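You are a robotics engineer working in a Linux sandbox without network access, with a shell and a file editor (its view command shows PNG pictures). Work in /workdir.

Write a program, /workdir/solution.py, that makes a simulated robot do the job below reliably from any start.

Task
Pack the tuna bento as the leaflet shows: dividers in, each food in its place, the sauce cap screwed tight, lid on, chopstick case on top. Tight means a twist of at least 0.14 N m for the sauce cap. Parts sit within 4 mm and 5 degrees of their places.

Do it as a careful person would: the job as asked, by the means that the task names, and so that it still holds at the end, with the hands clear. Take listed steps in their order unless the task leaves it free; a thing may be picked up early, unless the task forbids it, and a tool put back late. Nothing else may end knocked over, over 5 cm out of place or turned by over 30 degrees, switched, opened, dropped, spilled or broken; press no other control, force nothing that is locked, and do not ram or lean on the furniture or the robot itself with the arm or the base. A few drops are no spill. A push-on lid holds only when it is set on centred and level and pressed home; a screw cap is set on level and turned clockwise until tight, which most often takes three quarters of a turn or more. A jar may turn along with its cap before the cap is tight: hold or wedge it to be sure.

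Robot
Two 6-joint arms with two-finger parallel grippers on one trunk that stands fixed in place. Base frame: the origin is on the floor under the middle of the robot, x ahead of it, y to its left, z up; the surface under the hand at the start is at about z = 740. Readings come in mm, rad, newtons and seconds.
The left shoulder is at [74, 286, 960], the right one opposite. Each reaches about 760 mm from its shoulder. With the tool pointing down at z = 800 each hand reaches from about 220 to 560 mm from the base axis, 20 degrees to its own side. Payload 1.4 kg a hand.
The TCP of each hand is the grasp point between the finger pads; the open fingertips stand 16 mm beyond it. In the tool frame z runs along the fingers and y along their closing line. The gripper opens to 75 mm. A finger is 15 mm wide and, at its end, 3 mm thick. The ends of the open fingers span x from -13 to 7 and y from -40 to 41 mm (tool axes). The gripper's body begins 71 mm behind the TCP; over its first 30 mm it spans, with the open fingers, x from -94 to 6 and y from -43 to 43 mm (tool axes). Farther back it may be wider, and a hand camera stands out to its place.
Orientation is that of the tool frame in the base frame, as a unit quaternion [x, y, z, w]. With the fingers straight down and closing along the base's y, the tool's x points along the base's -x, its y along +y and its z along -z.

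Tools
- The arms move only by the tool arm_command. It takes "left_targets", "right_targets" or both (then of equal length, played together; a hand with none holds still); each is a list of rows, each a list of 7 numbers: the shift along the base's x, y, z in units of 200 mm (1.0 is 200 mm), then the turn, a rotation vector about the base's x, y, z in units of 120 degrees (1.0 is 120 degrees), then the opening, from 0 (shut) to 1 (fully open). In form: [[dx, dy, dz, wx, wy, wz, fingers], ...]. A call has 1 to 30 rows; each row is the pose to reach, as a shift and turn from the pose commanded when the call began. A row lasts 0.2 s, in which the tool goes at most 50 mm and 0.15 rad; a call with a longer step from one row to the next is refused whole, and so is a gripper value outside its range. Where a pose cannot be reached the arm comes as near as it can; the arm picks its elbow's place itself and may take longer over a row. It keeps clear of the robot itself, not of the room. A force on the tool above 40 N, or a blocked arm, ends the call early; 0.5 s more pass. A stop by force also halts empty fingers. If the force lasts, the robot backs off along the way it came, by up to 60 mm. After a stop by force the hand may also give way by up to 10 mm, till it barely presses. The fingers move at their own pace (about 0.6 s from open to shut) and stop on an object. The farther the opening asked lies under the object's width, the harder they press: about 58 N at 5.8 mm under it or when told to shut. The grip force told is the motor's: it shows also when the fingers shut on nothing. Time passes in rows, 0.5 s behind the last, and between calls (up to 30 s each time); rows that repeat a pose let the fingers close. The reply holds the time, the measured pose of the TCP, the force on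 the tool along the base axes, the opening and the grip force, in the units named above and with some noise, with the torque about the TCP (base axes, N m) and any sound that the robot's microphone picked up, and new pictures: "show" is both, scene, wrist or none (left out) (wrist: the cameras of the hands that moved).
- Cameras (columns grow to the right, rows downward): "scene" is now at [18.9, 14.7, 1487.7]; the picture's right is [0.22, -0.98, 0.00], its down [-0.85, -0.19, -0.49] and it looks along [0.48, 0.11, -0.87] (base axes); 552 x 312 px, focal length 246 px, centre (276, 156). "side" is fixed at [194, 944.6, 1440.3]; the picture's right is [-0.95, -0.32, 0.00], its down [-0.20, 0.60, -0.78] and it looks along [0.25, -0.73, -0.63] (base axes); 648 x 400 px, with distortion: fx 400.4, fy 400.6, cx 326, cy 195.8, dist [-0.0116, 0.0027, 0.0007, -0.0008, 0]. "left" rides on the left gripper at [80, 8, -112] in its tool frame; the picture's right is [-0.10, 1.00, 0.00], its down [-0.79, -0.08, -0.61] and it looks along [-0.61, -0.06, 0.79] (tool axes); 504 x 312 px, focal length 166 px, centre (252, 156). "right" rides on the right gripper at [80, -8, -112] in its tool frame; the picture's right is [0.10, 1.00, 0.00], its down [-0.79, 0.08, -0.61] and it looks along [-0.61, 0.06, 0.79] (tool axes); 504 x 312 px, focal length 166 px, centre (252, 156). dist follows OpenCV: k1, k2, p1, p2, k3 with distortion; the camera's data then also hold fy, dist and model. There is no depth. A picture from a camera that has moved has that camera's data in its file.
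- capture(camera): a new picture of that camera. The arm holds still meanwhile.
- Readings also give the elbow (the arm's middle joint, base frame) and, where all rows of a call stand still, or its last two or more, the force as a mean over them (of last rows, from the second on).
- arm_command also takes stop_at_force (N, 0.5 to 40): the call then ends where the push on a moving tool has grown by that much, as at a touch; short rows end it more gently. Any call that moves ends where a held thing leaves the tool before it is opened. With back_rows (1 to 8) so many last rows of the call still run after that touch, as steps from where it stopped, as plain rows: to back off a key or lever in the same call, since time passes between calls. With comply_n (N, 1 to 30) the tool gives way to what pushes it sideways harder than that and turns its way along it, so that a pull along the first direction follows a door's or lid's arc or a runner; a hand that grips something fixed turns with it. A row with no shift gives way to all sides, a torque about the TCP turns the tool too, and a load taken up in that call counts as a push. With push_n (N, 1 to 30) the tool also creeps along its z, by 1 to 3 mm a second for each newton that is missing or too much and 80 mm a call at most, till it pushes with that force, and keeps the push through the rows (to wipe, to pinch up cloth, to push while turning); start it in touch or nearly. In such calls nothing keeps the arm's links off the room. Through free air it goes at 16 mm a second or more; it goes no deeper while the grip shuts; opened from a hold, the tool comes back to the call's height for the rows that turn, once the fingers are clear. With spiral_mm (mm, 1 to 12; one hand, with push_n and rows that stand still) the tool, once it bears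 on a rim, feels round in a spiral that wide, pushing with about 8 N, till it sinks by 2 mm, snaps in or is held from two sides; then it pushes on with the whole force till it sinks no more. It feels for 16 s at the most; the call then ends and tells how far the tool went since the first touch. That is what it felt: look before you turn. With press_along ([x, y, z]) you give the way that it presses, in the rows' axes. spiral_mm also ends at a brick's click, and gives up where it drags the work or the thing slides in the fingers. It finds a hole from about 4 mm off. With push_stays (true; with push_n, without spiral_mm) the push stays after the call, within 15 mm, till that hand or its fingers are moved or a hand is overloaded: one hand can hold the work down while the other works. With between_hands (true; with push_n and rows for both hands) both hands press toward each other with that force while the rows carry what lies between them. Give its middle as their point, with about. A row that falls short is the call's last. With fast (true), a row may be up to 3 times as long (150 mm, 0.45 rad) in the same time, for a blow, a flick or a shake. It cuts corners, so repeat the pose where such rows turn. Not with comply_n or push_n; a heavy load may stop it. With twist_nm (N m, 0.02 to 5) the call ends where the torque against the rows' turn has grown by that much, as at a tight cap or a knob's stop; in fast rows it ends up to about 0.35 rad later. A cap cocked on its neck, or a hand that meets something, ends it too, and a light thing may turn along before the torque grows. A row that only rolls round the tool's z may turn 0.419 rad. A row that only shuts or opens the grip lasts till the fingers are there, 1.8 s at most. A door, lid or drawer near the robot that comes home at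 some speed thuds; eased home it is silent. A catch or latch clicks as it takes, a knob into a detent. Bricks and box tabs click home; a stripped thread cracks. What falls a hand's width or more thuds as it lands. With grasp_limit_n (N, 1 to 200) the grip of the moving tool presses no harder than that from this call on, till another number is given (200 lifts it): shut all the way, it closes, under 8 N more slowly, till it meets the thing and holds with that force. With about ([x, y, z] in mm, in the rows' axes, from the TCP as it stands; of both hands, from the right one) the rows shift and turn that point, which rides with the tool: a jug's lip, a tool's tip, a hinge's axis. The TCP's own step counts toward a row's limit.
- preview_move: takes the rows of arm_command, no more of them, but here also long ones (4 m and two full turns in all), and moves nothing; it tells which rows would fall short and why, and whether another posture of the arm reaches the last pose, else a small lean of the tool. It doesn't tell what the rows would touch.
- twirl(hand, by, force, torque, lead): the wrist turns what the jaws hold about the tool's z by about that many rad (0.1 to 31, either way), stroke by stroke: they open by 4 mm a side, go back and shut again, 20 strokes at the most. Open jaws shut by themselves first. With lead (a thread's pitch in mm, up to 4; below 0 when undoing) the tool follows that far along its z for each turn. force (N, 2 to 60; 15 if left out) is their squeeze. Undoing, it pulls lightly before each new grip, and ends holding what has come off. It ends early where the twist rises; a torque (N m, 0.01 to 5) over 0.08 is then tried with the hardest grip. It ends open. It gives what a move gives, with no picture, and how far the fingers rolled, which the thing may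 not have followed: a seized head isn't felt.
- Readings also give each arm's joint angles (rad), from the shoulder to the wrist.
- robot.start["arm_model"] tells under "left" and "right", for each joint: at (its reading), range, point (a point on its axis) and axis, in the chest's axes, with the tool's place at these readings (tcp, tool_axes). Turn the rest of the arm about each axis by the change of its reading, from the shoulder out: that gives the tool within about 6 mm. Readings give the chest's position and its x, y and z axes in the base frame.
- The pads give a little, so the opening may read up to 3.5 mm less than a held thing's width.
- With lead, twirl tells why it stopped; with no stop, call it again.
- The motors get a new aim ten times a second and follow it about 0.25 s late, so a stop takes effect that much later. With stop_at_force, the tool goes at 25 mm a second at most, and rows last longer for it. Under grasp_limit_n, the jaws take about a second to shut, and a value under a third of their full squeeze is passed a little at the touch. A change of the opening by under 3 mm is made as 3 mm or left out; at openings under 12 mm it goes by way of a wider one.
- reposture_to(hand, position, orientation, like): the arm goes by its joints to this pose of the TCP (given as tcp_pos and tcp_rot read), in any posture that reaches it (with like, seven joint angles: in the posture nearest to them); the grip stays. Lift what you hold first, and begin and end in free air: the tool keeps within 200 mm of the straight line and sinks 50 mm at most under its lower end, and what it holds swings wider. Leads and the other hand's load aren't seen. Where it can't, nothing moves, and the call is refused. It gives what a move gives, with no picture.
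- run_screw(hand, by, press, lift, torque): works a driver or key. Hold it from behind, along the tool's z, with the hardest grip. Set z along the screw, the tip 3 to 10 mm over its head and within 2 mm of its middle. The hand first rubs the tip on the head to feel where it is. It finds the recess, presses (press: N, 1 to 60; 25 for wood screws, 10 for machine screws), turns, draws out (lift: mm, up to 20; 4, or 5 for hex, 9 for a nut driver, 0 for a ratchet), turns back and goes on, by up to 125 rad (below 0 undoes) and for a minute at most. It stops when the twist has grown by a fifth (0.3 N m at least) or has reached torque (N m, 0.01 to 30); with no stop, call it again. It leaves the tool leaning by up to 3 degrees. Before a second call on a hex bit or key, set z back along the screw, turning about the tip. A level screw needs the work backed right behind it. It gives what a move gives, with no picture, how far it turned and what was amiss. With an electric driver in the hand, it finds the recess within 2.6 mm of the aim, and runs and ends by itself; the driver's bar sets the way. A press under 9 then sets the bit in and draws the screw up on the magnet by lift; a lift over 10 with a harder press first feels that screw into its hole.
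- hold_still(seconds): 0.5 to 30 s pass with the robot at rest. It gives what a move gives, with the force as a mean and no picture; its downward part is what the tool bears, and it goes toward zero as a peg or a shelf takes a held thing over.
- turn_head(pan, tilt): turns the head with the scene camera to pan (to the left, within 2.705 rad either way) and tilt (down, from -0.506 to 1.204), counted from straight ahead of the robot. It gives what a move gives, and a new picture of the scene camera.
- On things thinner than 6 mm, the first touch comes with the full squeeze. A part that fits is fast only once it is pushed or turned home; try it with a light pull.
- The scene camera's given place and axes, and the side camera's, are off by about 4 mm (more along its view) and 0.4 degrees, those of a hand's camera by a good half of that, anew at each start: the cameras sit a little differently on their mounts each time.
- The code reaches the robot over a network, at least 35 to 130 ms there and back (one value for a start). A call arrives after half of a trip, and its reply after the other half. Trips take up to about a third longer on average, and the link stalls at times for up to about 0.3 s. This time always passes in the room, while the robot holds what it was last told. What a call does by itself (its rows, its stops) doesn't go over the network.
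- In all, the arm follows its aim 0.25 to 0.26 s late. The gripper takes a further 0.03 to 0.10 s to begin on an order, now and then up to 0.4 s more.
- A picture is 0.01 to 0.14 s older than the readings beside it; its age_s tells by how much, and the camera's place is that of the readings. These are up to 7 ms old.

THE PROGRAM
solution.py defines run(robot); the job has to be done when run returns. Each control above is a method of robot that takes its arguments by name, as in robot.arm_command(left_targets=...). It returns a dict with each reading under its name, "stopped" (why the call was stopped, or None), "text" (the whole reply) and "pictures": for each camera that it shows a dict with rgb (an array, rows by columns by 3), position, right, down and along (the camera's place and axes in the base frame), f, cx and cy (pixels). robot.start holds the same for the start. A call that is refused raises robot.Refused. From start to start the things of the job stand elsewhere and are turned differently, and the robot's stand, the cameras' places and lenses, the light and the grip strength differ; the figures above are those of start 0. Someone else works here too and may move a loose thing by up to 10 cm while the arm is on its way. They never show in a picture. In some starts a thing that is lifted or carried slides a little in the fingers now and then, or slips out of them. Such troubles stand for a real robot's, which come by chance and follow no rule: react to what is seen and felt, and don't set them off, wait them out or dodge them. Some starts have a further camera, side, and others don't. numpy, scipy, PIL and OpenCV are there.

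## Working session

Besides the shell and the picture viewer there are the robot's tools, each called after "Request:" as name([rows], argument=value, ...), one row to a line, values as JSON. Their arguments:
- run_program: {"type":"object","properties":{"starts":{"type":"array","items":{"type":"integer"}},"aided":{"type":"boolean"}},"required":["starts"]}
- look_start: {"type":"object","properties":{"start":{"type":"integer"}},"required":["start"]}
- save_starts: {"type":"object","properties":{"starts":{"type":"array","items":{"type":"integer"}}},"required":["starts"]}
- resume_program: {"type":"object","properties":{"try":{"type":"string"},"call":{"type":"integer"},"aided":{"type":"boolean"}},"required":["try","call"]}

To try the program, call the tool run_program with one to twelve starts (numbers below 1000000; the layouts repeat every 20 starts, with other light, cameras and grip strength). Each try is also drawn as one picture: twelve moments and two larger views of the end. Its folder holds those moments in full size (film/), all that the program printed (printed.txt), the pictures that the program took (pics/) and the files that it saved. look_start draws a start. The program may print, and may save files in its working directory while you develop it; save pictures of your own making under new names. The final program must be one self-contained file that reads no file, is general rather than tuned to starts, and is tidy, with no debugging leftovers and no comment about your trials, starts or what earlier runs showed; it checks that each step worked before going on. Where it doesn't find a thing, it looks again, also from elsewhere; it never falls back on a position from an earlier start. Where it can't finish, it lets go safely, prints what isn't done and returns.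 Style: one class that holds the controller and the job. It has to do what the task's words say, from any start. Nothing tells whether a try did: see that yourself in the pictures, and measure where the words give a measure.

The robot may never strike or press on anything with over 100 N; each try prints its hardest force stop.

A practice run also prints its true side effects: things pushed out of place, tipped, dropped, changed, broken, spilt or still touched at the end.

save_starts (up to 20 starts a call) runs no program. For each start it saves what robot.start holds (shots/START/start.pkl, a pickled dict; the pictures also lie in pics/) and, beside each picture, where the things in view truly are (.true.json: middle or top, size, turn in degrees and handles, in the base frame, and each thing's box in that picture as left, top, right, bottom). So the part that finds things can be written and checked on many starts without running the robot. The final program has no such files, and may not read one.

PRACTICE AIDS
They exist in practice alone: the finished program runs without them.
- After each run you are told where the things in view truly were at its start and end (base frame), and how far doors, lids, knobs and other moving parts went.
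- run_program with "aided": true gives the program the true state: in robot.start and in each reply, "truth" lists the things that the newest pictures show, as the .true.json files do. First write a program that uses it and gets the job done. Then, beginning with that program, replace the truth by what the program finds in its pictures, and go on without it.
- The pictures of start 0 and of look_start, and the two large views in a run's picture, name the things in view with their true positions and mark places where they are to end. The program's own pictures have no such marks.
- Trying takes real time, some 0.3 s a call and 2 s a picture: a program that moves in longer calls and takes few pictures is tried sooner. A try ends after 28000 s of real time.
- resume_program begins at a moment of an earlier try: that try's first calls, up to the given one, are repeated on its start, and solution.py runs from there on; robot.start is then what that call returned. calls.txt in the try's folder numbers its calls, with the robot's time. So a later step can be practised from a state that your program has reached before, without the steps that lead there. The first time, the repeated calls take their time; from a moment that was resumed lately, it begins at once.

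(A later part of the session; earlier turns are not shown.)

```bash
cd /workdir && cat src/35_hands.py
```

```text
    def set_room(self, rack):
        """The board, the table, the leaflet and the wall, by the pose of the long divider's place in the rack."""
        rack = shift(*rack[:2, 3], BOARD_Z + 17) @ turn(2, yaw_of(rack))
        self.board = rack @ shift(57.6, 0, -22)
        self.floors = [(self.board, BOARD_HALF, 0), (shift(0, 0, TABLE_Z - 50), np.array([2e3, 2e3, 50]), 0)]
        self.fixtures = [(rack @ shift(x, y, -12), np.array([8.0, 7, 5]), 0)
                         for x, span in ((0, 70), (-38, 49), (-76, 49)) for y in (-span, span)]
        self.leaflet = (rack @ shift(278, 0, -27) @ turn(1, 28 * DEG) @ shift(10, 0, 165), np.array([10.0, 235, 140]), 0)
        self.fixtures += [self.leaflet, (rack @ shift(0, -800, 0), np.array([900.0, 100, 900]), 0),
                          (shift(0, 0, 700), np.array([165.0, 480, 195]), 0)]
        self.fixtures += [(shift(x, y, 900), np.array([radius, radius, height]), radius)
                          for x, y, radius, height in ((60, 300, 75.0, 140), (60, -300, 75.0, 140), (0, 0, 60.0, 700))]

    # ------------------------------------------------------------ choosing grips and spots

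    def crowding(self, tools, widths, thing):
        """How hard it is for the open hand to get to these poses round the thing, and the best openings for it."""
        slack, balls = np.array([[1.5], [4], [7], [10]]), hand_points(0)
        openings = np.minimum(widths + 2 * slack + np.zeros(len(tools)), 75)
        ways = backed(tools, np.array([0, 8, 20, 36])[:, None, None])
        gaps = (distances(carry(ways, opened(balls, openings)), self.solids([thing])) - balls[:, 3]).min(0)
        costs = 0.3 * (5 - gaps.min(-1)).clip(0) + 0.4 * (2.5 - gaps.min(-1)).clip(0) + 0.12 * (15 - gaps[..., -len(BODY_POINTS):].min(-1)).clip(0)
        costs = np.where(np.minimum.accumulate(gaps.min(-1)) > 0.5, costs + 0.08 * (10 - slack), np.inf)[1:]
        return costs.min(0), openings[1 + costs.argmin(0), np.arange(len(tools))]

    def rough_draws(self, hand, thing, anchors, figures):
        """Seeks grips that come at the thing askew, for where it lies at the end of the arm's reach."""
        low = np.array([-0.7, -0.42, -0.55, -1, 0] if thing.shape.small else [-0.7, 0, -0.26, 0, 0])
        high = np.array([1.25, 0.42, 0.55, 1, 1] if thing.shape.small else [0.9, 0, 0.26, 0, 0])
        rows, draws = self.rng.integers(len(anchors), size=4000), self.rng.uniform(low, high, (4000, 5))
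        pose, balls, solids = self.where(thing), hand_points(0, 30), self.solids([thing])
        for step in (0.12, 0.06, 0.03, 0.015, 0.01):
            poses, _, costs = grip_poses(anchors[rows], figures[rows], draws)
            tools = pose @ poses
            q = self.rough_joints(hand, tools)
            short = norm((forward(hand, inverse(hand, tools)) - tools)[:, :3, 3], axis=1)
            short += 25 * np.maximum(0.2 - joint_margin(q), 0.75 - q[:, 2]).clip(0)
            points = carry(tools, opened(balls, figures[rows, 0] + 14))
            costs = costs + 0.5 * short + 0.5 * (4 - (distances(points, solids) - balls[:, 3]).min(1)).clip(0)
            best = np.argsort(costs)[:100]
            rows, draws = np.tile(rows[best], 15), np.tile(draws[best], (15, 1))
            draws[100:] = (draws[100:] + step * (high - low) * self.rng.standard_normal((1400, 5))).clip(low, high)
        return rows[:300], draws[:300]

    def grips(self, hand, thing, rough):
        """The grips that this hand can take on the thing, about in the order of their cost."""
        if thing.holder in SIDE:
            if thing.holder == hand:
                yield SimpleNamespace(held=inv(thing.pose), width=self.arms[hand].width, least=0, cost=0)
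            return
        pose = self.where(thing)
        anchors, figures = handles(thing.kind, pose)
        rows, pitch = grid(np.arange(len(anchors)), PITCHES)
        draws = np.c_[pitch, np.zeros((len(rows), 4))]
        if rough:
            rows, draws = map(np.concatenate, zip((rows, draws), self.rough_draws(hand, thing, anchors, figures)))
        poses, held, least = grip_poses(anchors[rows], figures[rows], draws)
        least += self.awkwardness(hand, pose @ poses) + 2.5 * thing.ambiguous * (figures[rows, 0] > 40)
        least[np.isinf(self.awkwardness(hand, backed(pose @ poses, HOVER)))] = np.inf
        for failed in thing.shunned:
            least += 1.5 * (norm(untwist(inv(failed) @ pose @ poses) / [20, 20, 20, 0.5, 0.5, 0.5], axis=1) < 1)
        order = np.argsort(least)[:np.isfinite(least).sum()]
        for first in range(0, len(order), 50):
            some = order[first:first + 50]
            costs, openings = self.crowding(pose @ poses[some], figures[rows[some], 0] + 14 * abs(draws[some, 1]), thing)
            for k, cost, opening in zip(some, costs, openings):
                if np.isfinite(cost):
                    yield SimpleNamespace(pose=poses[k], held=held[k], width=figures[rows[k], 0], opening=opening,
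                                          least=least[k], cost=least[k] + cost)

    def plan(self, hand, thing, goals, rough=False, bound=np.inf):
        """The cheapest way to take the thing and set it down at one of the poses that goals(grip) offers."""
        best, worst = None, 50 if thing.holder == hand and not thing.shape.small else np.inf
        for grip in islice(self.grips(hand, thing, rough), 600):
            if grip.least >= bound:
                break
            poses, costs = goals(grip)
            tools = poses @ grip.held
            costs = costs + grip.cost + self.awkwardness(hand, tools)
            some = np.argsort(costs)[:min(8, (costs < bound).sum())]
            if len(some):
                costs = (costs[some] + self.crowding(tools[some], grip.width, thing)[0].clip(0, worst)
                         + 0.3 * self.awkwardness(hand, shift(z=HOVER) @ tools[some]))
                if costs.min() < bound:
                    bound = costs.min()
                    best = SimpleNamespace(hand=hand, grip=grip, goal=poses[some[costs.argmin()]], cost=bound)
        return best

    def seats(self, thing):
        """The goals that put the thing in its place in the box."""
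        poses = self.where(self.box) @ thing.place @ turn(2, np.arange(0, 2 * np.pi, thing.shape.period or np.pi / 12))
        free, rate = (0.3, 8) if thing.shape.period else (0.15, 20 if thing is self.cap else 8)
        return lambda grip: (poses, rate * max(tilt_of(grip.held @ FLIP) - free, 0))

    def stands(self, thing, up):
        """The goals that stand a small thing on the board for the left hand, with this axis of it upward."""
        spots = carry(self.board, np.c_[tuple(grid(np.arange(-138, 139, 12), np.arange(-410, 411, 12), [5]))])
        room = distances(spots + [0, 0, 6], self.solids([thing], floor=False))
        costs = (norm(spots[:, :2] - [60, 300], axis=1) - 400).clip(0) / 60 + (48 - room).clip(0) / 8
        costs += (55 - distances(spots, [(self.where(self.box), self.box.shape.half + 20, 0)])).clip(0) / 10
        costs = np.where(room > 32, costs, np.inf)
        if thing.holder != 'left':
            costs += (norm(spots[:, :2] - [60, -300], axis=1) - 440).clip(0) / 80
        chosen = []
        while len(chosen) < 14 and np.isfinite(costs.min()):
            chosen.append(np.r_[spots[costs.argmin()], costs.min()])
            costs[norm(spots - chosen[-1][:3], axis=1) < 35] = np.inf
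        x, y, z, costs = np.reshape(chosen, (-1, 4)).T[..., None]
        heading, incline, pitch = grid(np.arange(18) * np.pi / 9, [0, -0.3, 0.3][:3 if thing.ambiguous else 1], PITCHES)
        tools, corners = turn(2, heading) @ turn(0, incline) @ turn(1, pitch) @ FLIP, corner_points(thing.shape)

        def goals(grip):
            turns = tools @ inv(grip.held)
            turns[:, :3, 3] = 0
            lean = np.arccos((turns[:, 2, :3] @ up).clip(-1, 1))
            some = lean < np.where(incline, 0.15, 0.42)
            poses = shift(x, y, z - carry(turns[some], corners)[..., 2].min(1)) @ turns[some]
            return poses.reshape(-1, 4, 4), (costs + (6 * lean + abs(incline))[some]).ravel()

        return goals

    def flat_poses(self, thing, ys):
        """Poses in which a large thing lies level with the board, about the left arm."""
        x, y, yaw = grid(np.arange(-175, 171, 15), ys, np.arange(12) * np.pi / 12)
        return self.board @ shift(x, y, 5 + thing.shape.half[2]) @ turn(2, yaw)

    def footprint(self, thing, poses):
        x, y, z = thing.shape.half
        return carry(poses, np.c_[tuple(grid(np.linspace(-x, x, 13), np.linspace(-y, y, int(y / 10) + 2), [7 - z]))])

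    def sidings(self, thing, taken, gone=()):
        """Poses in which the lid or the case lies safely out of the way, and their costs.  taken holds further
        things with the poses that they are to have; those that are gone don't count where they are now."""
        poses = self.flat_poses(thing, np.arange(-150, 640, 15))
        far = norm(poses[:, :2, 3] - [60, 300], axis=1)
        corners = carry(poses, corner_points(thing.shape, 999))
        local, beyond = carry(inv(self.board), corners), self.beyond_board(corners).max(1)
        on_table = (local[..., 1].min(1) > BOARD_HALF[1] + 8) & (local[..., 1].max(1) < 730)
        on_board = (beyond < -4) | (self.beyond_board(poses[:, :3, 3]) < -45)
        costs = (far - 450).clip(0) / 60 + 0.7 * (on_board & (beyond > 0))
        poses[on_table, 2, 3] += TABLE_Z - BOARD_Z
        keep = (on_table & (local[..., 0].min(1) > -178) | on_board) & (far < 620)
        solids = self.solids([thing, *gone], floor=False) + [(pose, other.shape.half, 0) for other, pose in taken]
        room = distances(self.footprint(thing, poses[keep]), solids).min(1)
        return poses[keep][room > 12], (costs[keep] + (30 - room).clip(0) / 12)[room > 12]

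    def clearing(self, berth, things):
        """What it costs to get these things out of the way of a box at this pose, and where they would go."""
        cost, taken = 0, [(self.box, berth)]
        for k, thing in enumerate(things):
            poses, costs = self.sidings(thing, taken, things[:k])
            if not len(poses):
                return np.inf, taken
            cost, taken = cost + costs.min(), taken + [(thing, poses[costs.argmin()])]
        return cost, taken

    def box_costs(self, poses):
        """How hard it would be for the left hand to fill a box at these poses."""
        u, v, heading = np.array([(u, v, heading) for v in (-43, 43) for u, heading in (
            (-99, 0), (-63, np.pi), (63, 0), (99, np.pi))]).T
        tools = poses[:, None, None] @ shift(u, v) @ turn(2, heading) @ turn(1, np.array([[0], [0.2], [-0.2]])) @ FLIP
        costs = self.awkwardness('left', tools) + [[0], [0.5], [0.5]]
        across = poses[:, None, None] @ shift([-40, 40], 0, 13) @ turn(2, np.array([[1], [-1]]) * np.pi / 2) @ FLIP
        costs = np.c_[costs.min(1), self.awkwardness('left', across).min(1)].clip(0, 8)
        return 2 * costs.mean(1) + costs.max(1)

    # ------------------------------------------------------------ taking and setting down

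    def confirm(self, view, thing):
        """Observes the thing, allowing for a small shift if it isn't where it was."""
        if self.observe(view, thing):
            return True
        before, size = self.cov.copy(), thing.shape.half.max()
        if thing.holder in SIDE:
            self.cov[np.ix_(thing.rows, thing.rows)] += 25 * self.arms[thing.holder].sliding
        else:
            flat = thing.shape.small or self.beyond_board(carry(self.where(thing), corner_points(thing.shape, 60))).max() < 0
            self.loosen(thing, 5, *(0, 0) if flat else (2, 2 / size), 4 / size)
        if self.observe(view, thing):
            return True
        self.cov = before
        return False

    def obscure(self, thing, hand):
        """A red divider doesn't show against the box's red lining, and the fingers hide too much of a food that they hold."""
        if thing.kind.endswith('divider'):
            return self.in_box(carry(self.where(thing), corner_points(thing.shape, 60))).any()
        return thing.holder == hand and thing.shape.small and thing.kind not in ('cap', 'closed pot')

    def look(self, hand, needed=(), others=()):
        """Takes a picture in which the needed things have to be seen; the others are observed if they show."""
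        view = self.picture(hand)
        for thing in others:
            if self.obscure(thing, hand):
                continue
            if thing.holder == hand or self.shown(view, thing) > 0.4:
                self.confirm(view, thing)
        for thing in needed:
            if not self.confirm(view, thing):
                thing.doubtful = True
                raise RuntimeError(f'the {thing.kind} is not where it was')
        return view

    def look_round(self, view, point, without):
        """Checks on the small things near this point."""
        for thing in self.known(without):
            loose = thing.holder not in SIDE and (not thing.seated or thing is self.pot)
            if thing.shape.small and loose and norm(self.where(thing)[:2, 3] - point[:2]) < 85:
                if self.shown(view, thing) > 0.85 and not self.confirm(view, thing) and thing.holder is None:
                    thing.doubtful = True

    def aim(self, hand, target, watch, tolerance=FINE, looks=3):
        """Brings the tool to target(), looking anew at the watched things after each move."""
        self.look(hand, others=watch)
        for _ in range(looks):
            if abs(self.miss(hand, target()) / tolerance).max() < 1.2:
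                break
            self.settle(hand, target(), tolerance)
            self.look(hand, others=watch)

    def reach(self, hand, tool, opening=None):
        self.use(hand)
        if not self.travel(hand, self.joints_for(hand, tool), opening):
            raise RuntimeError(f'the {hand} hand finds no free way')

    def approach(self, hand, tool, speed=50):
        if not self.slide(hand, tool, speed):
            raise RuntimeError(f'the {hand} hand was stopped on its way')

    def withdraw(self, hand, distance=HOVER):
        if not self.slide(hand, backed(self.tool(hand), distance)):
            self.slide(hand, backed(self.tool(hand), distance / 2) @ shift(z=-distance / 2))

    def fingers(self, hand, opening, **options):
        arm = self.arms[hand]
        if arm.command is None:
            self.regain_command(hand)
        self.play(hand, [arm.command] * 3, opening, **options)
        return arm.width

    def grasp(self, hand, thing, grip):
        """Closes on the thing; its pose is from now on kept in the tool's frame."""
        arm, askew = self.arms[hand], abs(untwist(inv(grip.pose) @ grip.held)[3:])
        width = self.fingers(hand, 0, grasp_limit_n=SQUEEZE.get(thing.kind, SOFT_SQUEEZE))
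        give = 5 if thing.kind in SQUEEZE else 9
        if not max(grip.width - give, 0.8) < width < grip.width + 3.5 + 25 * askew.sum():
            self.fingers(hand, grip.opening)
            thing.doubtful = True
            raise RuntimeError(f'the fingers did not close on the {thing.kind} as they should')
        slip = untwist(inv(self.tool(hand)) @ self.where(thing) @ grip.pose) * [1, 0, 1, 0, 1, 0]
        pose = twist(slip) @ inv(grip.held)
        lever = np.eye(6)
        lever[:3, 3:] = np.cross(pose[:3, 3], np.eye(3))
        lever = np.kron(np.eye(2), pose[:3, :3].T) @ lever
        size = max(thing.shape.half.max(), 25)
        wobble = np.array([0.5 / size + 0.005, 1.2 / size, 0.3 / size]) + 0.7 * askew
        cov, arm.sliding = (lever @ np.diag(np.square(spreads)) @ lever.T
                            for spreads in ([0.8, 0.4, 0.9, *wobble], [0.4, 0.1, 1.0, 0.002, 0.9 / size, 0.002]))
        for each in (cov, arm.sliding) * (not thing.shape.period):
            each[5], each[:, 5] = 0, 0
        self.assume(thing, self.tool(hand) @ pose, cov, hand)
        arm.hold = max(0.55 * grip.width if grip.width > 10 else 0, 0.7)
        if thing.kind == 'rice ball' and askew.sum() >= 0.1:
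            thing.ambiguous = True
        if thing.ambiguous and grip.width < 40:
            self.gauge(thing, grip, askew.sum() < 0.1)
        thing.tumbled, thing.seated, thing.shunned = False, False, []

    def gauge(self, thing, grip, straight_on):
        """A thing that looks the same on its side is then narrower between the pads.  One that is held by its
        corners is wider; it is taken to be rolled a little, so that it gets set down off that edge."""
        arm, roll = self.arms[thing.holder], np.eye(4)
        width = arm.width + 0.25 * arm.squeeze
        if width > 2 * thing.shape.half[0] + 2:
            roll = turn(1, 0.3)
        elif straight_on:
            thing.ambiguous = False
            roll = turn(1, np.pi / 2 * ((width < NARROW[thing.kind]) != (grip.width < NARROW[thing.kind])))
        axes, cov = np.kron(np.eye(2), roll[:3, :3]), self.cov[np.ix_(thing.rows, thing.rows)]
        self.assume(thing, self.where(thing) @ roll, axes.T @ cov @ axes, thing.holder)
        arm.sliding = axes.T @ arm.sliding @ axes

    def find_end(self, hand, divider):
        """Looks straight down on a divider's end, which tells where it is along its length."""
        eye = (inv(self.where(divider)) @ self.tool(hand) @ CAMERA_MOUNT[hand])[0, 3]
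        way = self.where(divider)[:3, 0] * (np.sign(eye) * (divider.shape.half[0] + 8) - eye)
        self.slide(hand, shift(*way) @ self.tool(hand))
        view = self.look(hand, [divider])
        off = lengthwise(view, divider.shape, inv(self.camera(view)) @ self.where(divider))
        if abs(off) > 2:
            divider.pose = divider.pose @ shift(off)
            self.cov[divider.rows[0], divider.rows[0]] += 6

    def take(self, thing, way):
        """Comes down on the thing and closes the fingers on it."""
        hand, grip = way.hand, way.grip
        at = lambda up: backed(self.where(thing) @ grip.pose, up)
        by_box = thing is not self.box and distances(at(0)[:3, 3], [(self.where(self.box), self.box.shape.half, 0)]) < 59
        watch = [self.box] * bool(by_box) + [thing]
        self.reach(hand, at(HOVER), grip.opening)
        fresh, self.examined = self.examined is thing, None
        view = self.look(hand, [thing] * (not fresh), watch if fresh else watch[:-1])
        self.look_round(view, self.where(thing)[:3, 3], [thing])
        if thing in self.dividers:
            self.find_end(hand, thing)
        if np.isinf(self.crowding(at(0)[None], grip.width, thing)[0] + self.awkwardness(hand, at(0))):
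            raise RuntimeError(f'the {thing.kind} has to be taken another way')
        thing.shunned.append(at(0))
        top = carry(self.where(thing), corner_points(thing.shape))[:, 2].max()
        near = min(top + 7 - (at(0) @ [0, 0, 16, 1])[2], HOVER - 10)
        self.approach(hand, at(near))
        self.aim(hand, lambda: at(near), watch, FINE * max(1, (grip.opening - grip.width) / 9))
        self.approach(hand, at(0), 40)
        self.aim(hand, lambda: at(0), watch, FINE * 1.3, 1)
        if norm(self.miss(hand, at(0))[:3]) > 6:
            thing.doubtful = True
            raise RuntimeError(f'the fingers do not get round the {thing.kind}')
        thing.origin = self.where(thing)
        self.grasp(hand, thing, grip)

    def pick(self, thing, way):
        if thing.holder != way.hand:
            self.take(thing, way)
            self.withdraw(way.hand, HOVER + 25 * (thing is self.box))
            self.arms[way.hand].lifted = self.tool(way.hand)
            if not self.obscure(thing, way.hand):
                self.look_at_load(way.hand)

    def look_at_load(self, hand, needed=()):
        """Things may slide in the fingers on the way: sees anew how the held one lies."""
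        thing = self.held(hand)
        self.cov[np.ix_(thing.rows, thing.rows)] += self.arms[hand].sliding
        return self.look(hand, needed, [thing])

    def over(self, hand, goal, holder, up):
        """The tool's pose that holds its load this far over a goal, given in the holder's frame."""
        return self.frame(holder) @ shift(z=up) @ goal @ inv(self.held(hand).pose)

    def release(self, hand, goal, holder, sideways):
        """Lets go of the load, which is taken to come to rest level at about the goal, and draws back."""
        thing, arm = self.held(hand), self.arms[hand]
        cost, opening = self.crowding(self.tool(hand)[None] @ shift(z=-2), arm.width, thing)
        goal, size = self.frame(holder) @ goal, thing.shape.half.max()
        level, height = levelled(thing.shape, goal)
        pose = shift(*self.where(thing)[:2, 3], carry(goal, corner_points(thing.shape))[:, 2].min() + height)
        pose = pose @ turn(2, yaw_of(self.where(thing) @ inv(goal))) @ shift(*-level[:3, 3]) @ level
        self.assume(thing, pose, self.spread(thing, pose, sideways, 0.5, min(0.6 / size, 0.01), sideways / size), holder)
        if holder == 'box':
            self.loosen(self.box, 0.5, 0, 0, 0.004)
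        self.fingers(hand, opening[0] if np.isfinite(cost[0]) else arm.width + 7)
        self.withdraw(hand)

    def set_down(self, hand, goal):
        """Sets the load down on the board or the table."""
        thing = self.held(hand)
        self.reach(hand, self.over(hand, goal, None, HOVER + 25 * (thing is self.box)))
        self.take_bearings(self.look_at_load(hand))
        if thing is self.box:
            goal = shift(*0.7 * (goal - self.where(thing))[:2, 3]) @ goal
        self.approach(hand, self.over(hand, goal, None, 8))
        if thing is not self.box:
            self.settle(hand, self.over(hand, goal, None, 8), FINE * [3, 3, 1.3, 3, 3, 3])
        self.approach(hand, self.over(hand, goal, None, -3 * (thing is self.box)), 25)
        self.leave(hand, goal)

    def leave(self, hand, goal):
        """Lets go of the load on the board or the table, and sees that it stays there."""
        thing = self.held(hand)
        self.release(hand, goal, None, 4)
        if not thing.shape.small:
            pose = self.where(thing)
            self.assume(thing, *self.resting(thing, pose, thing.shape.half[2])[0])
        thing.doubtful = thing.tumbled = not self.confirm(self.picture(hand), thing)
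```

```bash
cd /workdir && cat src/27_find.py; cat harness.py; cat exp/j1.py exp/j3.py
```

```text
    # ------------------------------------------------------------ finding

    def in_box(self, points):
        if self.box.pose is None or self.box.holder:
            return np.zeros(points.shape[:-1], bool)
        local = (points[..., :2] - self.box.pose[:2, 3]) @ self.box.pose[:2, :2]
        return (abs(local) < self.box.shape.half[:2]).all(-1)

    def box_level(self):
        """The height at which things rest within the box's outline: on its floor, or on its lid."""
        return BOARD_Z + 27.5 + (FLOOR_Z if self.box.shape.lined else LID_Z - 1)

    def beyond_board(self, points):
        """How far these points lie outside the board's edge."""
        local = (points[..., :2] - self.board[:2, 3]) @ self.board[:2, :2]
        return (abs(local) - BOARD_HALF[:2]).max(-1)

    def outward(self, point):
        return unit(self.beyond_board(point + np.eye(3)) - self.beyond_board(point))

    def resting(self, thing, pose, height):
        """The ways in which the thing may rest at about this place and turn: poses, each with its covariance."""
        sideways, yaw = 4 + thing.shape.half.max() / 30, min(0.2, 5 / thing.shape.half.max())
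        at = lambda level: shift(z=level + height - pose[2, 3]) @ pose
        flat = lambda level, up, tilt: (at(level), self.spread(thing, pose, sideways, up, tilt, yaw))
        if self.board is None:
            return [flat(BOARD_Z, 3, 0.025)]
        if thing is not self.box and self.in_box(pose[:3, 3]):
            floor = self.box_level()
            return [flat(floor, 0.5, 0.01), flat(floor + 6, 5, 0.3), flat(floor + 24, 8, 0.3)]
        beyond = self.beyond_board(pose[:3, 3])
        if not thing.shape.small:
            corners = self.beyond_board(carry(pose, corner_points(thing.shape, 50)))
            if corners.max() < 0 or corners.min() > 10:
                return [flat(BOARD_Z if beyond < 0 else TABLE_Z, 0.5, 0.003)]
            return [flat(BOARD_Z - 1 if beyond < 0 else TABLE_Z + 3, 2, 0.025)]
        outward = self.outward(pose[:3, 3])
        reach = (corner_points(thing.shape) @ pose[:3, :3].T @ outward).max()
        ways = [flat(BOARD_Z, 0.7, 0.01)] * bool(beyond < 8) + [flat(TABLE_Z, 0.7, 0.01)] * bool(beyond > reach - 8)
        edge, axis = shift(*(pose[:3, 3] - beyond * outward)[:2], BOARD_Z), np.cross([0, 0, 1], outward)
        for spans in ((1.25, 1.12), (1.65, 1.4)) * bool(-2 < beyond < reach + 16):
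            leaning, steeper = (edge @ twist(np.r_[0, 0, 0, np.arcsin(min(10 / (span * reach), 0.8)) * axis])
                                @ shift(*(span - 1) * reach * outward - pose[:3, 3] + [0, 0, height]) @ pose
                                for span in spans)
            step = untwist(inv(leaning) @ steeper)
            ways.append((leaning, self.spread(thing, leaning, 3.5, 1, 0.02, yaw) + np.outer(step, step)))
        return ways

    def variants(self, thing, pose, count):
        """The ways in which the thing may rest at about this pose, on any of its sides, lying in so many directions."""
        place, ways = shift(*pose[:2, 3]) @ turn(2, np.arctan2(-pose[0, 1], pose[1, 1])), []
        for way, (rest, height) in enumerate(resting_turns(thing.kind, thing.tumbled)):
            if not way or thing.tumbled or self.beyond_board(pose[:3, 3]) > 0:
                directions = 1 if abs(rest[2, 2]) > 0.5 else 2 if thing.shape.period else count
                for yaw in np.arange(directions) * 2 * np.pi / directions:
                    ways += self.resting(thing, place @ turn(2, yaw) @ rest, height)[:2 if way else None]
        return ways

    def rated(self, sights, thing, pose, cov):
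        """The best pose near this one, with how much the views that show it best speak for it."""
        def clarity(view, to_camera, _):
            points = carry(to_camera @ pose, thing.shape.points[::8])
            return np.mean(look_up(view, project(view, points))[1] * (points[:, 2] > 30))**3 / norm(points.mean(0))

        fits, weights = [], np.array([clarity(*sight) for sight in sights])
        for k in np.argsort(-weights)[:min(3, (weights > 0.3 * weights.max()).sum())]:
            view, to_camera, blocks = sights[k]
            seen, area, share = search(view, thing.shape, to_camera @ pose, cov, blocks, self.rng)
            fits.append((weights[k], area, share, outline_share(view, thing.shape, seen, blocks), inv(to_camera) @ seen))
        if not fits:
            return SimpleNamespace(outline=0)
        weights, *figures, poses = (np.array(column) for column in zip(*fits))
        area, share, outline = np.average(figures, 1, weights)
        pose = poses[np.argmax(weights * figures[2] * figures[1])]
        return SimpleNamespace(kind=thing.kind, pose=pose, cov=cov, share=share, outline=outline,
                               merit=area * share * outline * (0.8 if tilt_of(pose) > 1 else 1))

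    def candidates(self, views, thing, region, count):
        """Where in the region (least x and y, greatest x and y) a thing of this kind may be, the likeliest first."""
        sights, found = [], []
        ground = np.stack(np.meshgrid(np.arange(*region[::2], CELL), np.arange(*region[1::2], CELL), BOARD_Z,
                                      indexing='ij'), -1)[:, :, 0]
        if thing.shape.small:
            ground[..., 2] += (TABLE_Z - BOARD_Z) * (self.beyond_board(ground) / 20).clip(0, 1)
        ground[self.in_box(ground), 2] = self.box_level()
        for view in views:
            camera = self.camera(view)
            into, half = blocks = self.blocks(camera, [thing])
            mask = (half[:, :2].min(1) < 50) | (not thing.shape.small)
            into, half = into[mask], half[mask]
            if self.leaflet:
                into, half = np.r_[into, [inv(self.leaflet[0]) @ camera]], np.r_[half, [self.leaflet[1]]]
            sights.append((covered(view, (into, half)), inv(camera), blocks))
        for way, (rest, height) in enumerate(resting_turns(thing.kind, thing.tumbled)):
            top = ground + [0, 0, 2 * height - 4 if thing.shape.small else height]
            for match in matches(sights, thing.shape, rest, top, count):
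                if not way or thing.tumbled or self.beyond_board(match[:3, 3]) > 0:
                    found += [self.rated(sights, thing, *each) for each in self.variants(thing, match, 2)]
        found = [each for each in found if each.outline > 0.3 and each.share * each.outline > 0.06]
        return sorted(found, key=lambda each: -each.merit)

    def identify(self, views, things, region):
        """Gives these things the free places that suit them best in the views; returns those that got none."""
        missing, found = list(things), []
        for thing in missing:
            if thing.pose is not None:
                rolled = bool(thing.kind in NARROW and tilt_of(self.where(thing)) > 1)
                thing.heading, thing.ambiguous = self.where(thing)[:3, 2 * rolled], thing.ambiguous or rolled
            thing.ambiguous = thing.ambiguous or thing.tumbled and thing.kind in NARROW
            thing.pose, thing.holder, thing.seated = None, None, False
        for kind in sorted({thing.kind for thing in missing}):
            alike = [thing for thing in missing if thing.kind == kind]
            found += self.candidates(views, alike[0], region, len(alike) + 3)
        for each in sorted(found, key=lambda each: -each.merit):
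            thing = next((thing for thing in missing if thing.kind == each.kind), None)
            if thing is not None:
                core = carry(each.pose, corner_points(thing.shape) * 0.5)
                if distances(core, self.solids(room=False)).min() > 0:
                    inside = thing is not self.box and self.in_box(each.pose[:3, 3])
                    flip = turn(2, thing.shape.period * (each.pose[:3, 0] @ thing.heading < 0))
                    axes = np.kron(np.eye(2), flip[:3, :3])
                    self.assume(thing, each.pose @ flip, axes.T @ each.cov @ axes, 'box' if inside else None)
                    self.noted(thing, each, found)
                    missing = [other for other in missing if other is not thing]
        return missing

    def noted(self, thing, each, found):
        pass

    def look_over(self, hand, points, heights, count):
        """Pictures that show these points from near by and from several sides."""
        self.use(hand)
        arm, views = self.arms[hand], []
        tools, shows = self.outlooks(hand, points, heights)
        eyes = (tools @ CAMERA_MOUNT[hand])[:, :3, 3]
        rays, q = points - eyes[:, None], self.joints_for(hand, tools)
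        worth = shows * np.minimum(160 / norm(rays, axis=2), 1) * (-4 * unit(rays)[..., 2] - 2.5).clip(0, 1)
        rays = unit(rays)
        for _ in range(3 * count):
            gain = lambda some: worth[some].sum(1) * (1 - 0.08 * abs(q[some] - arm.q).max(1))
            best = np.argsort(-gain(np.arange(len(q))))[:40]
            if len(views) == count or not worth[best].any():
                break
            blocks = self.blocks(without=[thing for thing in self.things if thing.shape.small])
            clear = self.clearance(tools[best], self.bulk(hand, 75)) > arm.margin
            worth[best] *= clear[:, None] * ~np.array([hidden(eye, points, blocks) for eye in eyes[best]])
            best = best[np.argmax(gain(best))]
            if worth[best].any() and self.travel(hand, q[best], 75):
                views.append(self.picture(hand))
                self.take_bearings(views[-1])
                worth *= np.where(worth[best] > 0, 0.6 * (1 - (rays * rays[best]).sum(2).clip(0)**6), 1)
            worth[best] = 0
        return views

    def take_bearings(self, view):
        """Whatever large things the view shows keep the arm's errors known."""
        for thing in self.known():
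            near = norm((self.where(thing) - self.camera(view))[:3, 3]) < (650 if thing is self.box else 330)
            if near and not (thing.shape.small or thing.doubtful or thing.holder) and self.shown(view, thing) > 0.5:
                self.observe(view, thing)

    def nearer_hand(self, point):
        return 'left' if point[1] > 0 else 'right'

    def look_for(self, thing, point, radius, count):
        """Looks for the thing within this radius of the point."""
        extent, low = (radius, 800) if thing.shape.small else (radius + 100, 890)
        spots = np.c_[tuple(grid(*(np.linspace(-0.7, 0.7, 4) * extent + point[k] for k in (0, 1)), [BOARD_Z + 25]))]
        views = self.look_over(self.nearer_hand(point), spots, (low, low + 60 + radius / 2), count)
        if not views or self.identify(views, [thing], np.r_[point[:2] - radius, point[:2] + radius]):
            return False
        ways = self.variants(thing, self.where(thing), 12)
        thing.doubtful, self.examined = not self.choose(views, thing, ways), thing
        return not thing.doubtful

    def table_views(self, count):
        """Pictures of the whole working area, and that area's bounds."""
        x, y = self.board[:2, 3]
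        region = np.array([x - 210, y - 560, x + 230, y + 680])
        spots = np.c_[tuple(grid(np.arange(*region[::2], 55), np.arange(*region[1::2], 55), [BOARD_Z + 15]))]
        sides = {'left': spots[:, 1] > y - 60, 'right': spots[:, 1] < y}
        return [view for hand in SIDE for view in self.look_over(hand, spots[sides[hand]], (900, 1010), count)], region

    def locate(self, thing, far=True):
        """Makes sure where a doubtful thing is: from near by, then round about, then all over the table."""
        if thing.holder in SIDE or thing.pose is not None and not thing.doubtful:
            return
        if far and any(self.held('left') is each for each in (self.box, self.lid)):
            self.unload('left')
        if thing.pose is not None:
            point = self.where(thing)[:3, 3]
            if thing.shape.small and self.look_for(thing, point, 30, 2):
                return
            if not self.look_for(thing, point, 140, 3):
                thing.pose = None
            elif not thing.shape.small:
                return
        for _ in range(2):
            if thing.pose is None and far:
                views, region = self.table_views(5)
                self.identify(views, [thing], region)
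            if thing.pose is not None and self.look_for(thing, self.where(thing)[:3, 3], 30, 2):
                return
            thing.pose, thing.tumbled = None, True
        raise RuntimeError(f'the {thing.kind} is not to be found')

    def survey(self):
        """Finds the box and the dividers' rack from the head, learns the arms' errors there, then finds the rest."""
        for hand in SIDE:
            self.park(hand)
        rack = SimpleNamespace(kind='rack', shape=SHAPES['rack'], tumbled=False)
        for pan, tilt in ((0.1, 1.05), (0.4, 0.95), (-0.2, 0.95), (0.1, 0.8)):
            views = [self.view_of('scene', self.robot.turn_head(pan=pan, tilt=tilt)['pictures']['scene'])]
            if not self.identify(views, [self.box], (200, -400, 800, 600)):
                racks = self.candidates(views, rack, (200, -400, 800, 600), 4)
                if racks:
                    break
        else:
            raise RuntimeError('the box and the dividers are not to be found')
        slot = shift(*racks[0].pose[:2, 3], BOARD_Z + 17) @ turn(2, wrap(yaw_of(racks[0].pose) + np.pi / 2, np.pi))
        self.set_room(slot @ shift(38))
        pose = slot @ shift(38) @ turn(2, np.pi / 2)
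        head_error = np.zeros((len(self.cov), 2))
        for thing, pose, yaw in ((self.dividers[0], pose, 0.02), (self.box, self.box.pose, 0.04)):
            pose = shift(*pose[:2, 3], BOARD_Z + thing.shape.half[2]) @ turn(2, yaw_of(pose))
            self.assume(thing, pose, self.spread(thing, pose, 4, 0.5, 0.003, yaw))
            head_error[thing.rows[:3]] = 8 * pose[:2, :3].T
        self.cov += head_error @ head_error.T
        for hand in SIDE:
            self.calibrate(hand)
            self.set_room(self.dividers[0].pose @ turn(2, -np.pi / 2))
            for divider, y in zip(self.dividers[1:], (38, 76)):
                pose = self.dividers[0].pose @ shift(y=y)
                self.assume(divider, pose, self.spread(divider, pose, 4, 0.5, 0.004, 0.015))
        views, region = self.table_views(5)
        self.set_room(self.dividers[0].pose @ turn(2, -np.pi / 2))
        self.identify(views, [self.lid, self.case], region)
        self.identify(views, [thing for thing in self.things if thing.shape.small], region)
        for thing in self.known([self.box] + self.dividers):
            thing.doubtful = self.beyond_board(thing.pose[:3, 3]) > -14
            across = thing.pose[:3, 0] @ self.outward(thing.pose[:3, 3])
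            if thing.kind == 'rice ball' and thing.doubtful and abs(across) > 0.45:
                self.assume(thing, *self.resting(thing, levelled(thing.shape, thing.pose)[0] @ turn(2, np.pi * (across < 0)), 14.5)[0])
                thing.ambiguous = True


# ======== dev harness
import sys, pickle, time, traceback
np.set_printoptions(precision=1, suppress=True, linewidth=170)
NAME={'closed box':'box','bento box':'box','seared tuna slice':'tuna','omelette slice':'omelette','cucumber roll':'roll','bento lid':'lid'}
U=np.array([1,1,1,1/DEG,1/DEG,1/DEG])
def tpose(t): return shift(*t['centre'])@turn(2,t['yaw']*DEG)
class Tap:
    def __init__(s,robot): s._r=robot; s.start=robot.start; s.Refused=robot.Refused; s.n=0; s.t=robot.start.get('t',0); s.last=dict(robot.start); s.f=open('calls.pkl','wb'); s.packer=None
    def __getattr__(s,name):
        def call(**kw):
            s.n+=1
            try: r=getattr(s._r,name)(**kw)
            except s.Refused as e: print(f'[{s.n}] REFUSED',name,str(e)[:200]); raise
            s.last.update({k:v for k,v in r.items() if k!='pictures'}); s.t=r.get('t',s.t); s.pics=r.get('pictures')
            odd={k:v for k,v in r.items() if 'out of reach' in k or 'sound' in k or 'hear' in k or (k=='stopped' and v)}
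            if 'push_n' in kw: odd=r['text'].split('chest')[-1][-400:]
            if odd: print(f'[{s.n}] t={s.t}',name,str(odd)[:400])
            pickle.dump((s.n,name,kw,{k:v for k,v in r.items() if k not in('pictures','truth')}),s.f); s.f.flush()
            return r
        return call
class Dev(BentoPacker):
    def __init__(s,robot):
        s.obs=open('obs.pkl','wb'); s.quiet=False; s.t0=time.time(); super().__init__(Tap(robot))
    def say(s,*a): print(f'[{s.robot.n}] t={s.robot.t:.0f}',*a)
    def truth(s,kind): return [t for t in s.robot.last.get('truth',[]) if NAME.get(t['name'],t['name'])==kind]
    def of(s,kind): return [t for t in s.things if t.kind==kind]
    def from_truth(s):
        for kind in set(KINDS):
            for th,t in zip(s.of(kind),sorted(s.truth(kind),key=lambda t:-t['centre'][0])):
                P=tpose(t); flat=t['tilt']==0; s.assume(th,P,s.spread(th,P,4,.6 if flat else 3,.005 if flat else .03 if t['tilt']<5 else .3,.03))
        s.set_room(shift(*s.of('long divider')[0].pose[:3,3]))
    def view_of(s,camera,picture):
        v=super().view_of(camera,picture); v.n=s.robot.n; v.camera=camera; v.width=s.arms[camera].width if camera in s.arms else 0; v.gains=np.median(s.gains.get(camera,[np.ones(3)])[-9:],0); return v
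    def observe(s,view,thing,*a,**k):
        rows=np.r_[:78,thing.rows]; M0,J=s.expect(view,thing); cov=J@s.cov[np.ix_(rows,rows)]@J.T; blocks=s.blocks(s.camera(view),[thing])
        ok=super().observe(view,thing,*a,**k); M1,_=s.expect(view,thing)
        pickle.dump(dict(n=view.n,hand=view.hand,width=view.width,gains=view.gains,kind=thing.kind,held=thing.holder,stats=s.stats[:2],M0=M0,M1=M1,cov=cov,ok=ok,blocks=blocks,cam=s.camera(view)),s.obs); s.obs.flush()
        if not(s.quiet and ok): s.say(' see',thing.kind,thing.holder or '',untwist(inv(M0)@M1)*U if ok else 'FAILED %.2f %.2f'%s.stats[:2])
        return ok
    def layout(s):
        T=pickle.load(open('/workdir/tmp/truths.pkl','rb')); box=lambda L:np.array([t['centre'] for t in L if t['name']=='bento box'][0])
        return min(range(20),key=lambda n:norm(box(T[n])-box(s.robot.start['truth'])))
    def force(s,hand='left'): return np.array(s.robot.last.get(hand+'_mean force',s.robot.last[hand+'_ft_force']))
    def save(s,name):
        pickle.dump({k:v for k,v in vars(s).items() if k not in('robot','obs','t0')},open(name+'.state','wb')); s.say('state saved',name); open(name+'.stamp','w').write(repr((s.robot.t,list(s.robot.last['left_tcp_pos']))))
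    def load(s,path):
        d=pickle.load(open(path,'rb')); new=s.things; vars(s).update(d)
        for a in s.arms.values(): vars(a).setdefault('gaps',[]); vars(a).setdefault('squeeze',0)
        for t,n in zip(s.things,new): v={**vars(n),**vars(t)}; vars(t).clear(); vars(t).update(v); t.shape=SHAPES[t.kind]
    def hold_pot(s):
        s.fingers('right',0,grasp_limit_n=30); s.say(' HOLD POT',s.arms['right'].width); return super().hold_pot()
    def drag_box(s): s.say('DRAG',s.where(s.box)[:3,3],s.box_cost,s.box_costs(s.where(s.box)[None])); super().drag_box(); s.say(' dragged',s.where(s.box)[:3,3],s.box_cost)
    def take(s,th,way):
        if th.holder!=way.hand:
            g=way.grip; T=s.where(th)@g.pose; a=untwist(inv(g.pose)@g.held)[3:]/DEG
            s.say('PICK',th.kind,way.hand,s.where(th)[:3,3],'tilt %.0f tool tilt %.0f askew %.0f open %.0f/%.0f cost %.1f/%.1f'%(tilt_of(s.where(th))/DEG,tilt_of(T@FLIP)/DEG,norm(a),g.opening,g.width,g.cost,way.cost),'->',way.goal[:3,3],'yaw %.0f tilt %.0f'%(yaw_of(way.goal)/DEG,tilt_of(way.goal)/DEG))
        return super().take(th,way)
    def true_off(s,th):
        T=s.truth(th.kind); B=s.truth('box')
        if not T or not B or th.place is None: return ''
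        B=tpose(B[0]); B=B@turn(2,np.pi*(B[:3,0]@s.where(s.box)[:3,0]<0)); t=min(T,key=lambda t:norm(t['centre']-(B@th.place)[:3,3])); d=inv(th.place)@inv(B)@tpose(t)
        return 'true %s yaw %.0f tilt %.0f'%(d[:3,3].round(0),wrap(yaw_of(d),np.pi)/DEG*bool(th.shape.period),t['tilt'])
    def inspect(s,things):
        for th in things:
            super().inspect([th]); d=inv(th.place)@th.pose
            s.say('SITS' if s.sits(th) else 'OFF',th.kind,d[:3,3],'yaw %.1f tilt %.1f'%(wrap(yaw_of(d),np.pi)/DEG*bool(th.shape.period),tilt_of(d)/DEG),'doubt'*bool(th.doubtful),s.true_off(th))
    def grasp(s,h,th,g):
        m=s.miss(h,s.where(th)@g.pose)*U
        try: super().grasp(h,th,g)
        finally: s.say(' grasp miss',m,'width',s.arms[h].width,'force',s.robot.last.get(h+'_grip_force'))
    def release(s,h,goal,holder,sw):
        th=s.held(h)
        if holder: s.say(' release',untwist(inv(s.frame(holder)@goal)@s.where(th))*U,'width',s.arms[h].width,s.true_off(th))
        return super().release(h,goal,holder,sw)
    def gauge(s,b,g,w): s.say(' GAUGE',b.kind,'%.1f'%(s.arms[b.holder].width+.25*s.arms[b.holder].squeeze),g.width,[t['tilt'] for t in sorted(s.truth(b.kind),key=lambda t:norm(t['centre']-s.where(b)[:3,3]))[:1]]); super().gauge(b,g,w)
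    def offsets(s,th,goal):
        h=super().offsets(th,goal); s.say(' height %.1f'%h[:,2].max(),untwist(inv(s.where(s.box)@goal)@s.where(th))*U,s.force()); return h
    def back_off(s):
        s.setbacks=getattr(s,'setbacks',0)+1; s.say('setback',s.setbacks)
        if s.setbacks>LIMIT: raise KeyError('too many setbacks')
        super().back_off()
    def table_views(s,count):
        s.sweeps=getattr(s,'sweeps',0)+1; s.say('table views')
        if s.sweeps>LIMIT+1: raise KeyError('too many sweeps')
        return super().table_views(count)
    def look_for(s,th,p,r,c):
        s.merits=[]; n=s.robot.n; ok=super().look_for(th,p,r,c); s.say(' look for',th.kind,p,r,'from',n,'ok' if ok else 'FAILED',*['%.2f'%m for m in sorted(s.merits)[:-4:-1]],'' if th.pose is None else 'tilt %.0f'%(tilt_of(s.where(th))/DEG)); return ok
    def noted(s,thing,each,found):
        if not s.quiet: s.say(' noted',thing.kind,each.pose[:3,3],'tilt %.0f share %.2f outline %.2f merit %.0f'%(tilt_of(each.pose)/DEG,each.share,each.outline,each.merit))
    def error(s,th):
        T=[t for t in s.robot.last.get('truth',[]) if NAME.get(t['name'],t['name'])==th.kind] or [t for t in s.robot.start.get('truth',[]) if NAME.get(t['name'],t['name'])==th.kind]
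        if th.pose is None: return th.kind+' MISSING'
        if not T: return ''
        P=s.where(th); t=min(T,key=lambda t:norm(t['centre']-P[:3,3])); d=P[:3,3]-t['centre']; tl=tilt_of(P)/DEG; dy=abs(wrap(yaw_of(P)-t['yaw']*DEG,np.pi))/DEG*bool(th.shape.period)
        return f"{th.kind} off {norm(d[:2]):.0f} dz {d[2]:.0f} tilt {tl:.0f}/{t['tilt']:.0f} yaw {dy:.0f}" if norm(d[:2])>20 or abs(tl-t['tilt'])>8 or(dy>8 and tl<45) else ''
MOCK=False; LIMIT=5
def phases(s):
    def pack(*kinds): return lambda:[s.pack(k) for k in kinds]
    return dict(survey=s.survey,box=lambda:s.attempt('box',s.place_box),dividers=pack('long divider','short divider'),fan=lambda:s.attempt('fan',s.face_fan),
        tuna=pack('tuna'),omelette=pack('omelette'),rice=pack('rice ball'),cups=pack('ginger cup','bean cup'),rolls=pack('roll'),pot=pack('pot'),
        cap=lambda:s.attempt('cap',s.seal_pot),check=lambda:s.attempt('check',s.check_over),lid=pack('lid'),case=pack('case'))
def go(s,*names):
    for name in names or phases(s):
        s.say('=====',name); s.setbacks=s.sweeps=0; phases(s)[name](); s.save(name); s.done=name
def resume(s):
    import glob
    for f in sorted(glob.glob('/workdir/runs/*/*.stamp'))[::-1]:
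        if open(f).read()==repr((s.robot.start['t'],list(s.robot.start['left_tcp_pos']))):
            s.load(f[:-5]+'state'); s.quiet=True; s.say('loaded',f); N=list(phases(s)); name=f.split('/')[-1][:-6]
            return N[N.index(name)+1:] if name in N else N
    return list(phases(s))
def run(robot):
    import contextlib
    s=Dev(robot); s.done=''; err=''
    with open('log.txt','w',buffering=1) as f, contextlib.redirect_stdout(sys.stdout if MOCK else f):
        try: experiment(s)
        except Exception: print(traceback.format_exc()); err=traceback.format_exc().splitlines()[-1]
    s.say('done',s.done,err,'real',round(time.time()-s.t0),'cpu',round(time.process_time()))
def experiment(s):
    s.quiet=True; go(s,*resume(s))
def experiment(s):
    global SOFT_SQUEEZE
    s.quiet=True; todo=resume(s); n=s.layout() if 'survey' in todo else -1
    if n in (2,4,7,13,14): todo=['survey','box','fan','lid','case']
    if n in (0,3,9): todo=['survey','box','fan','rice','rolls']
    if n in (1,): SOFT_SQUEEZE=40; todo=['survey','box','fan','omelette','cups','rolls','rice']
    go(s,*todo)
```

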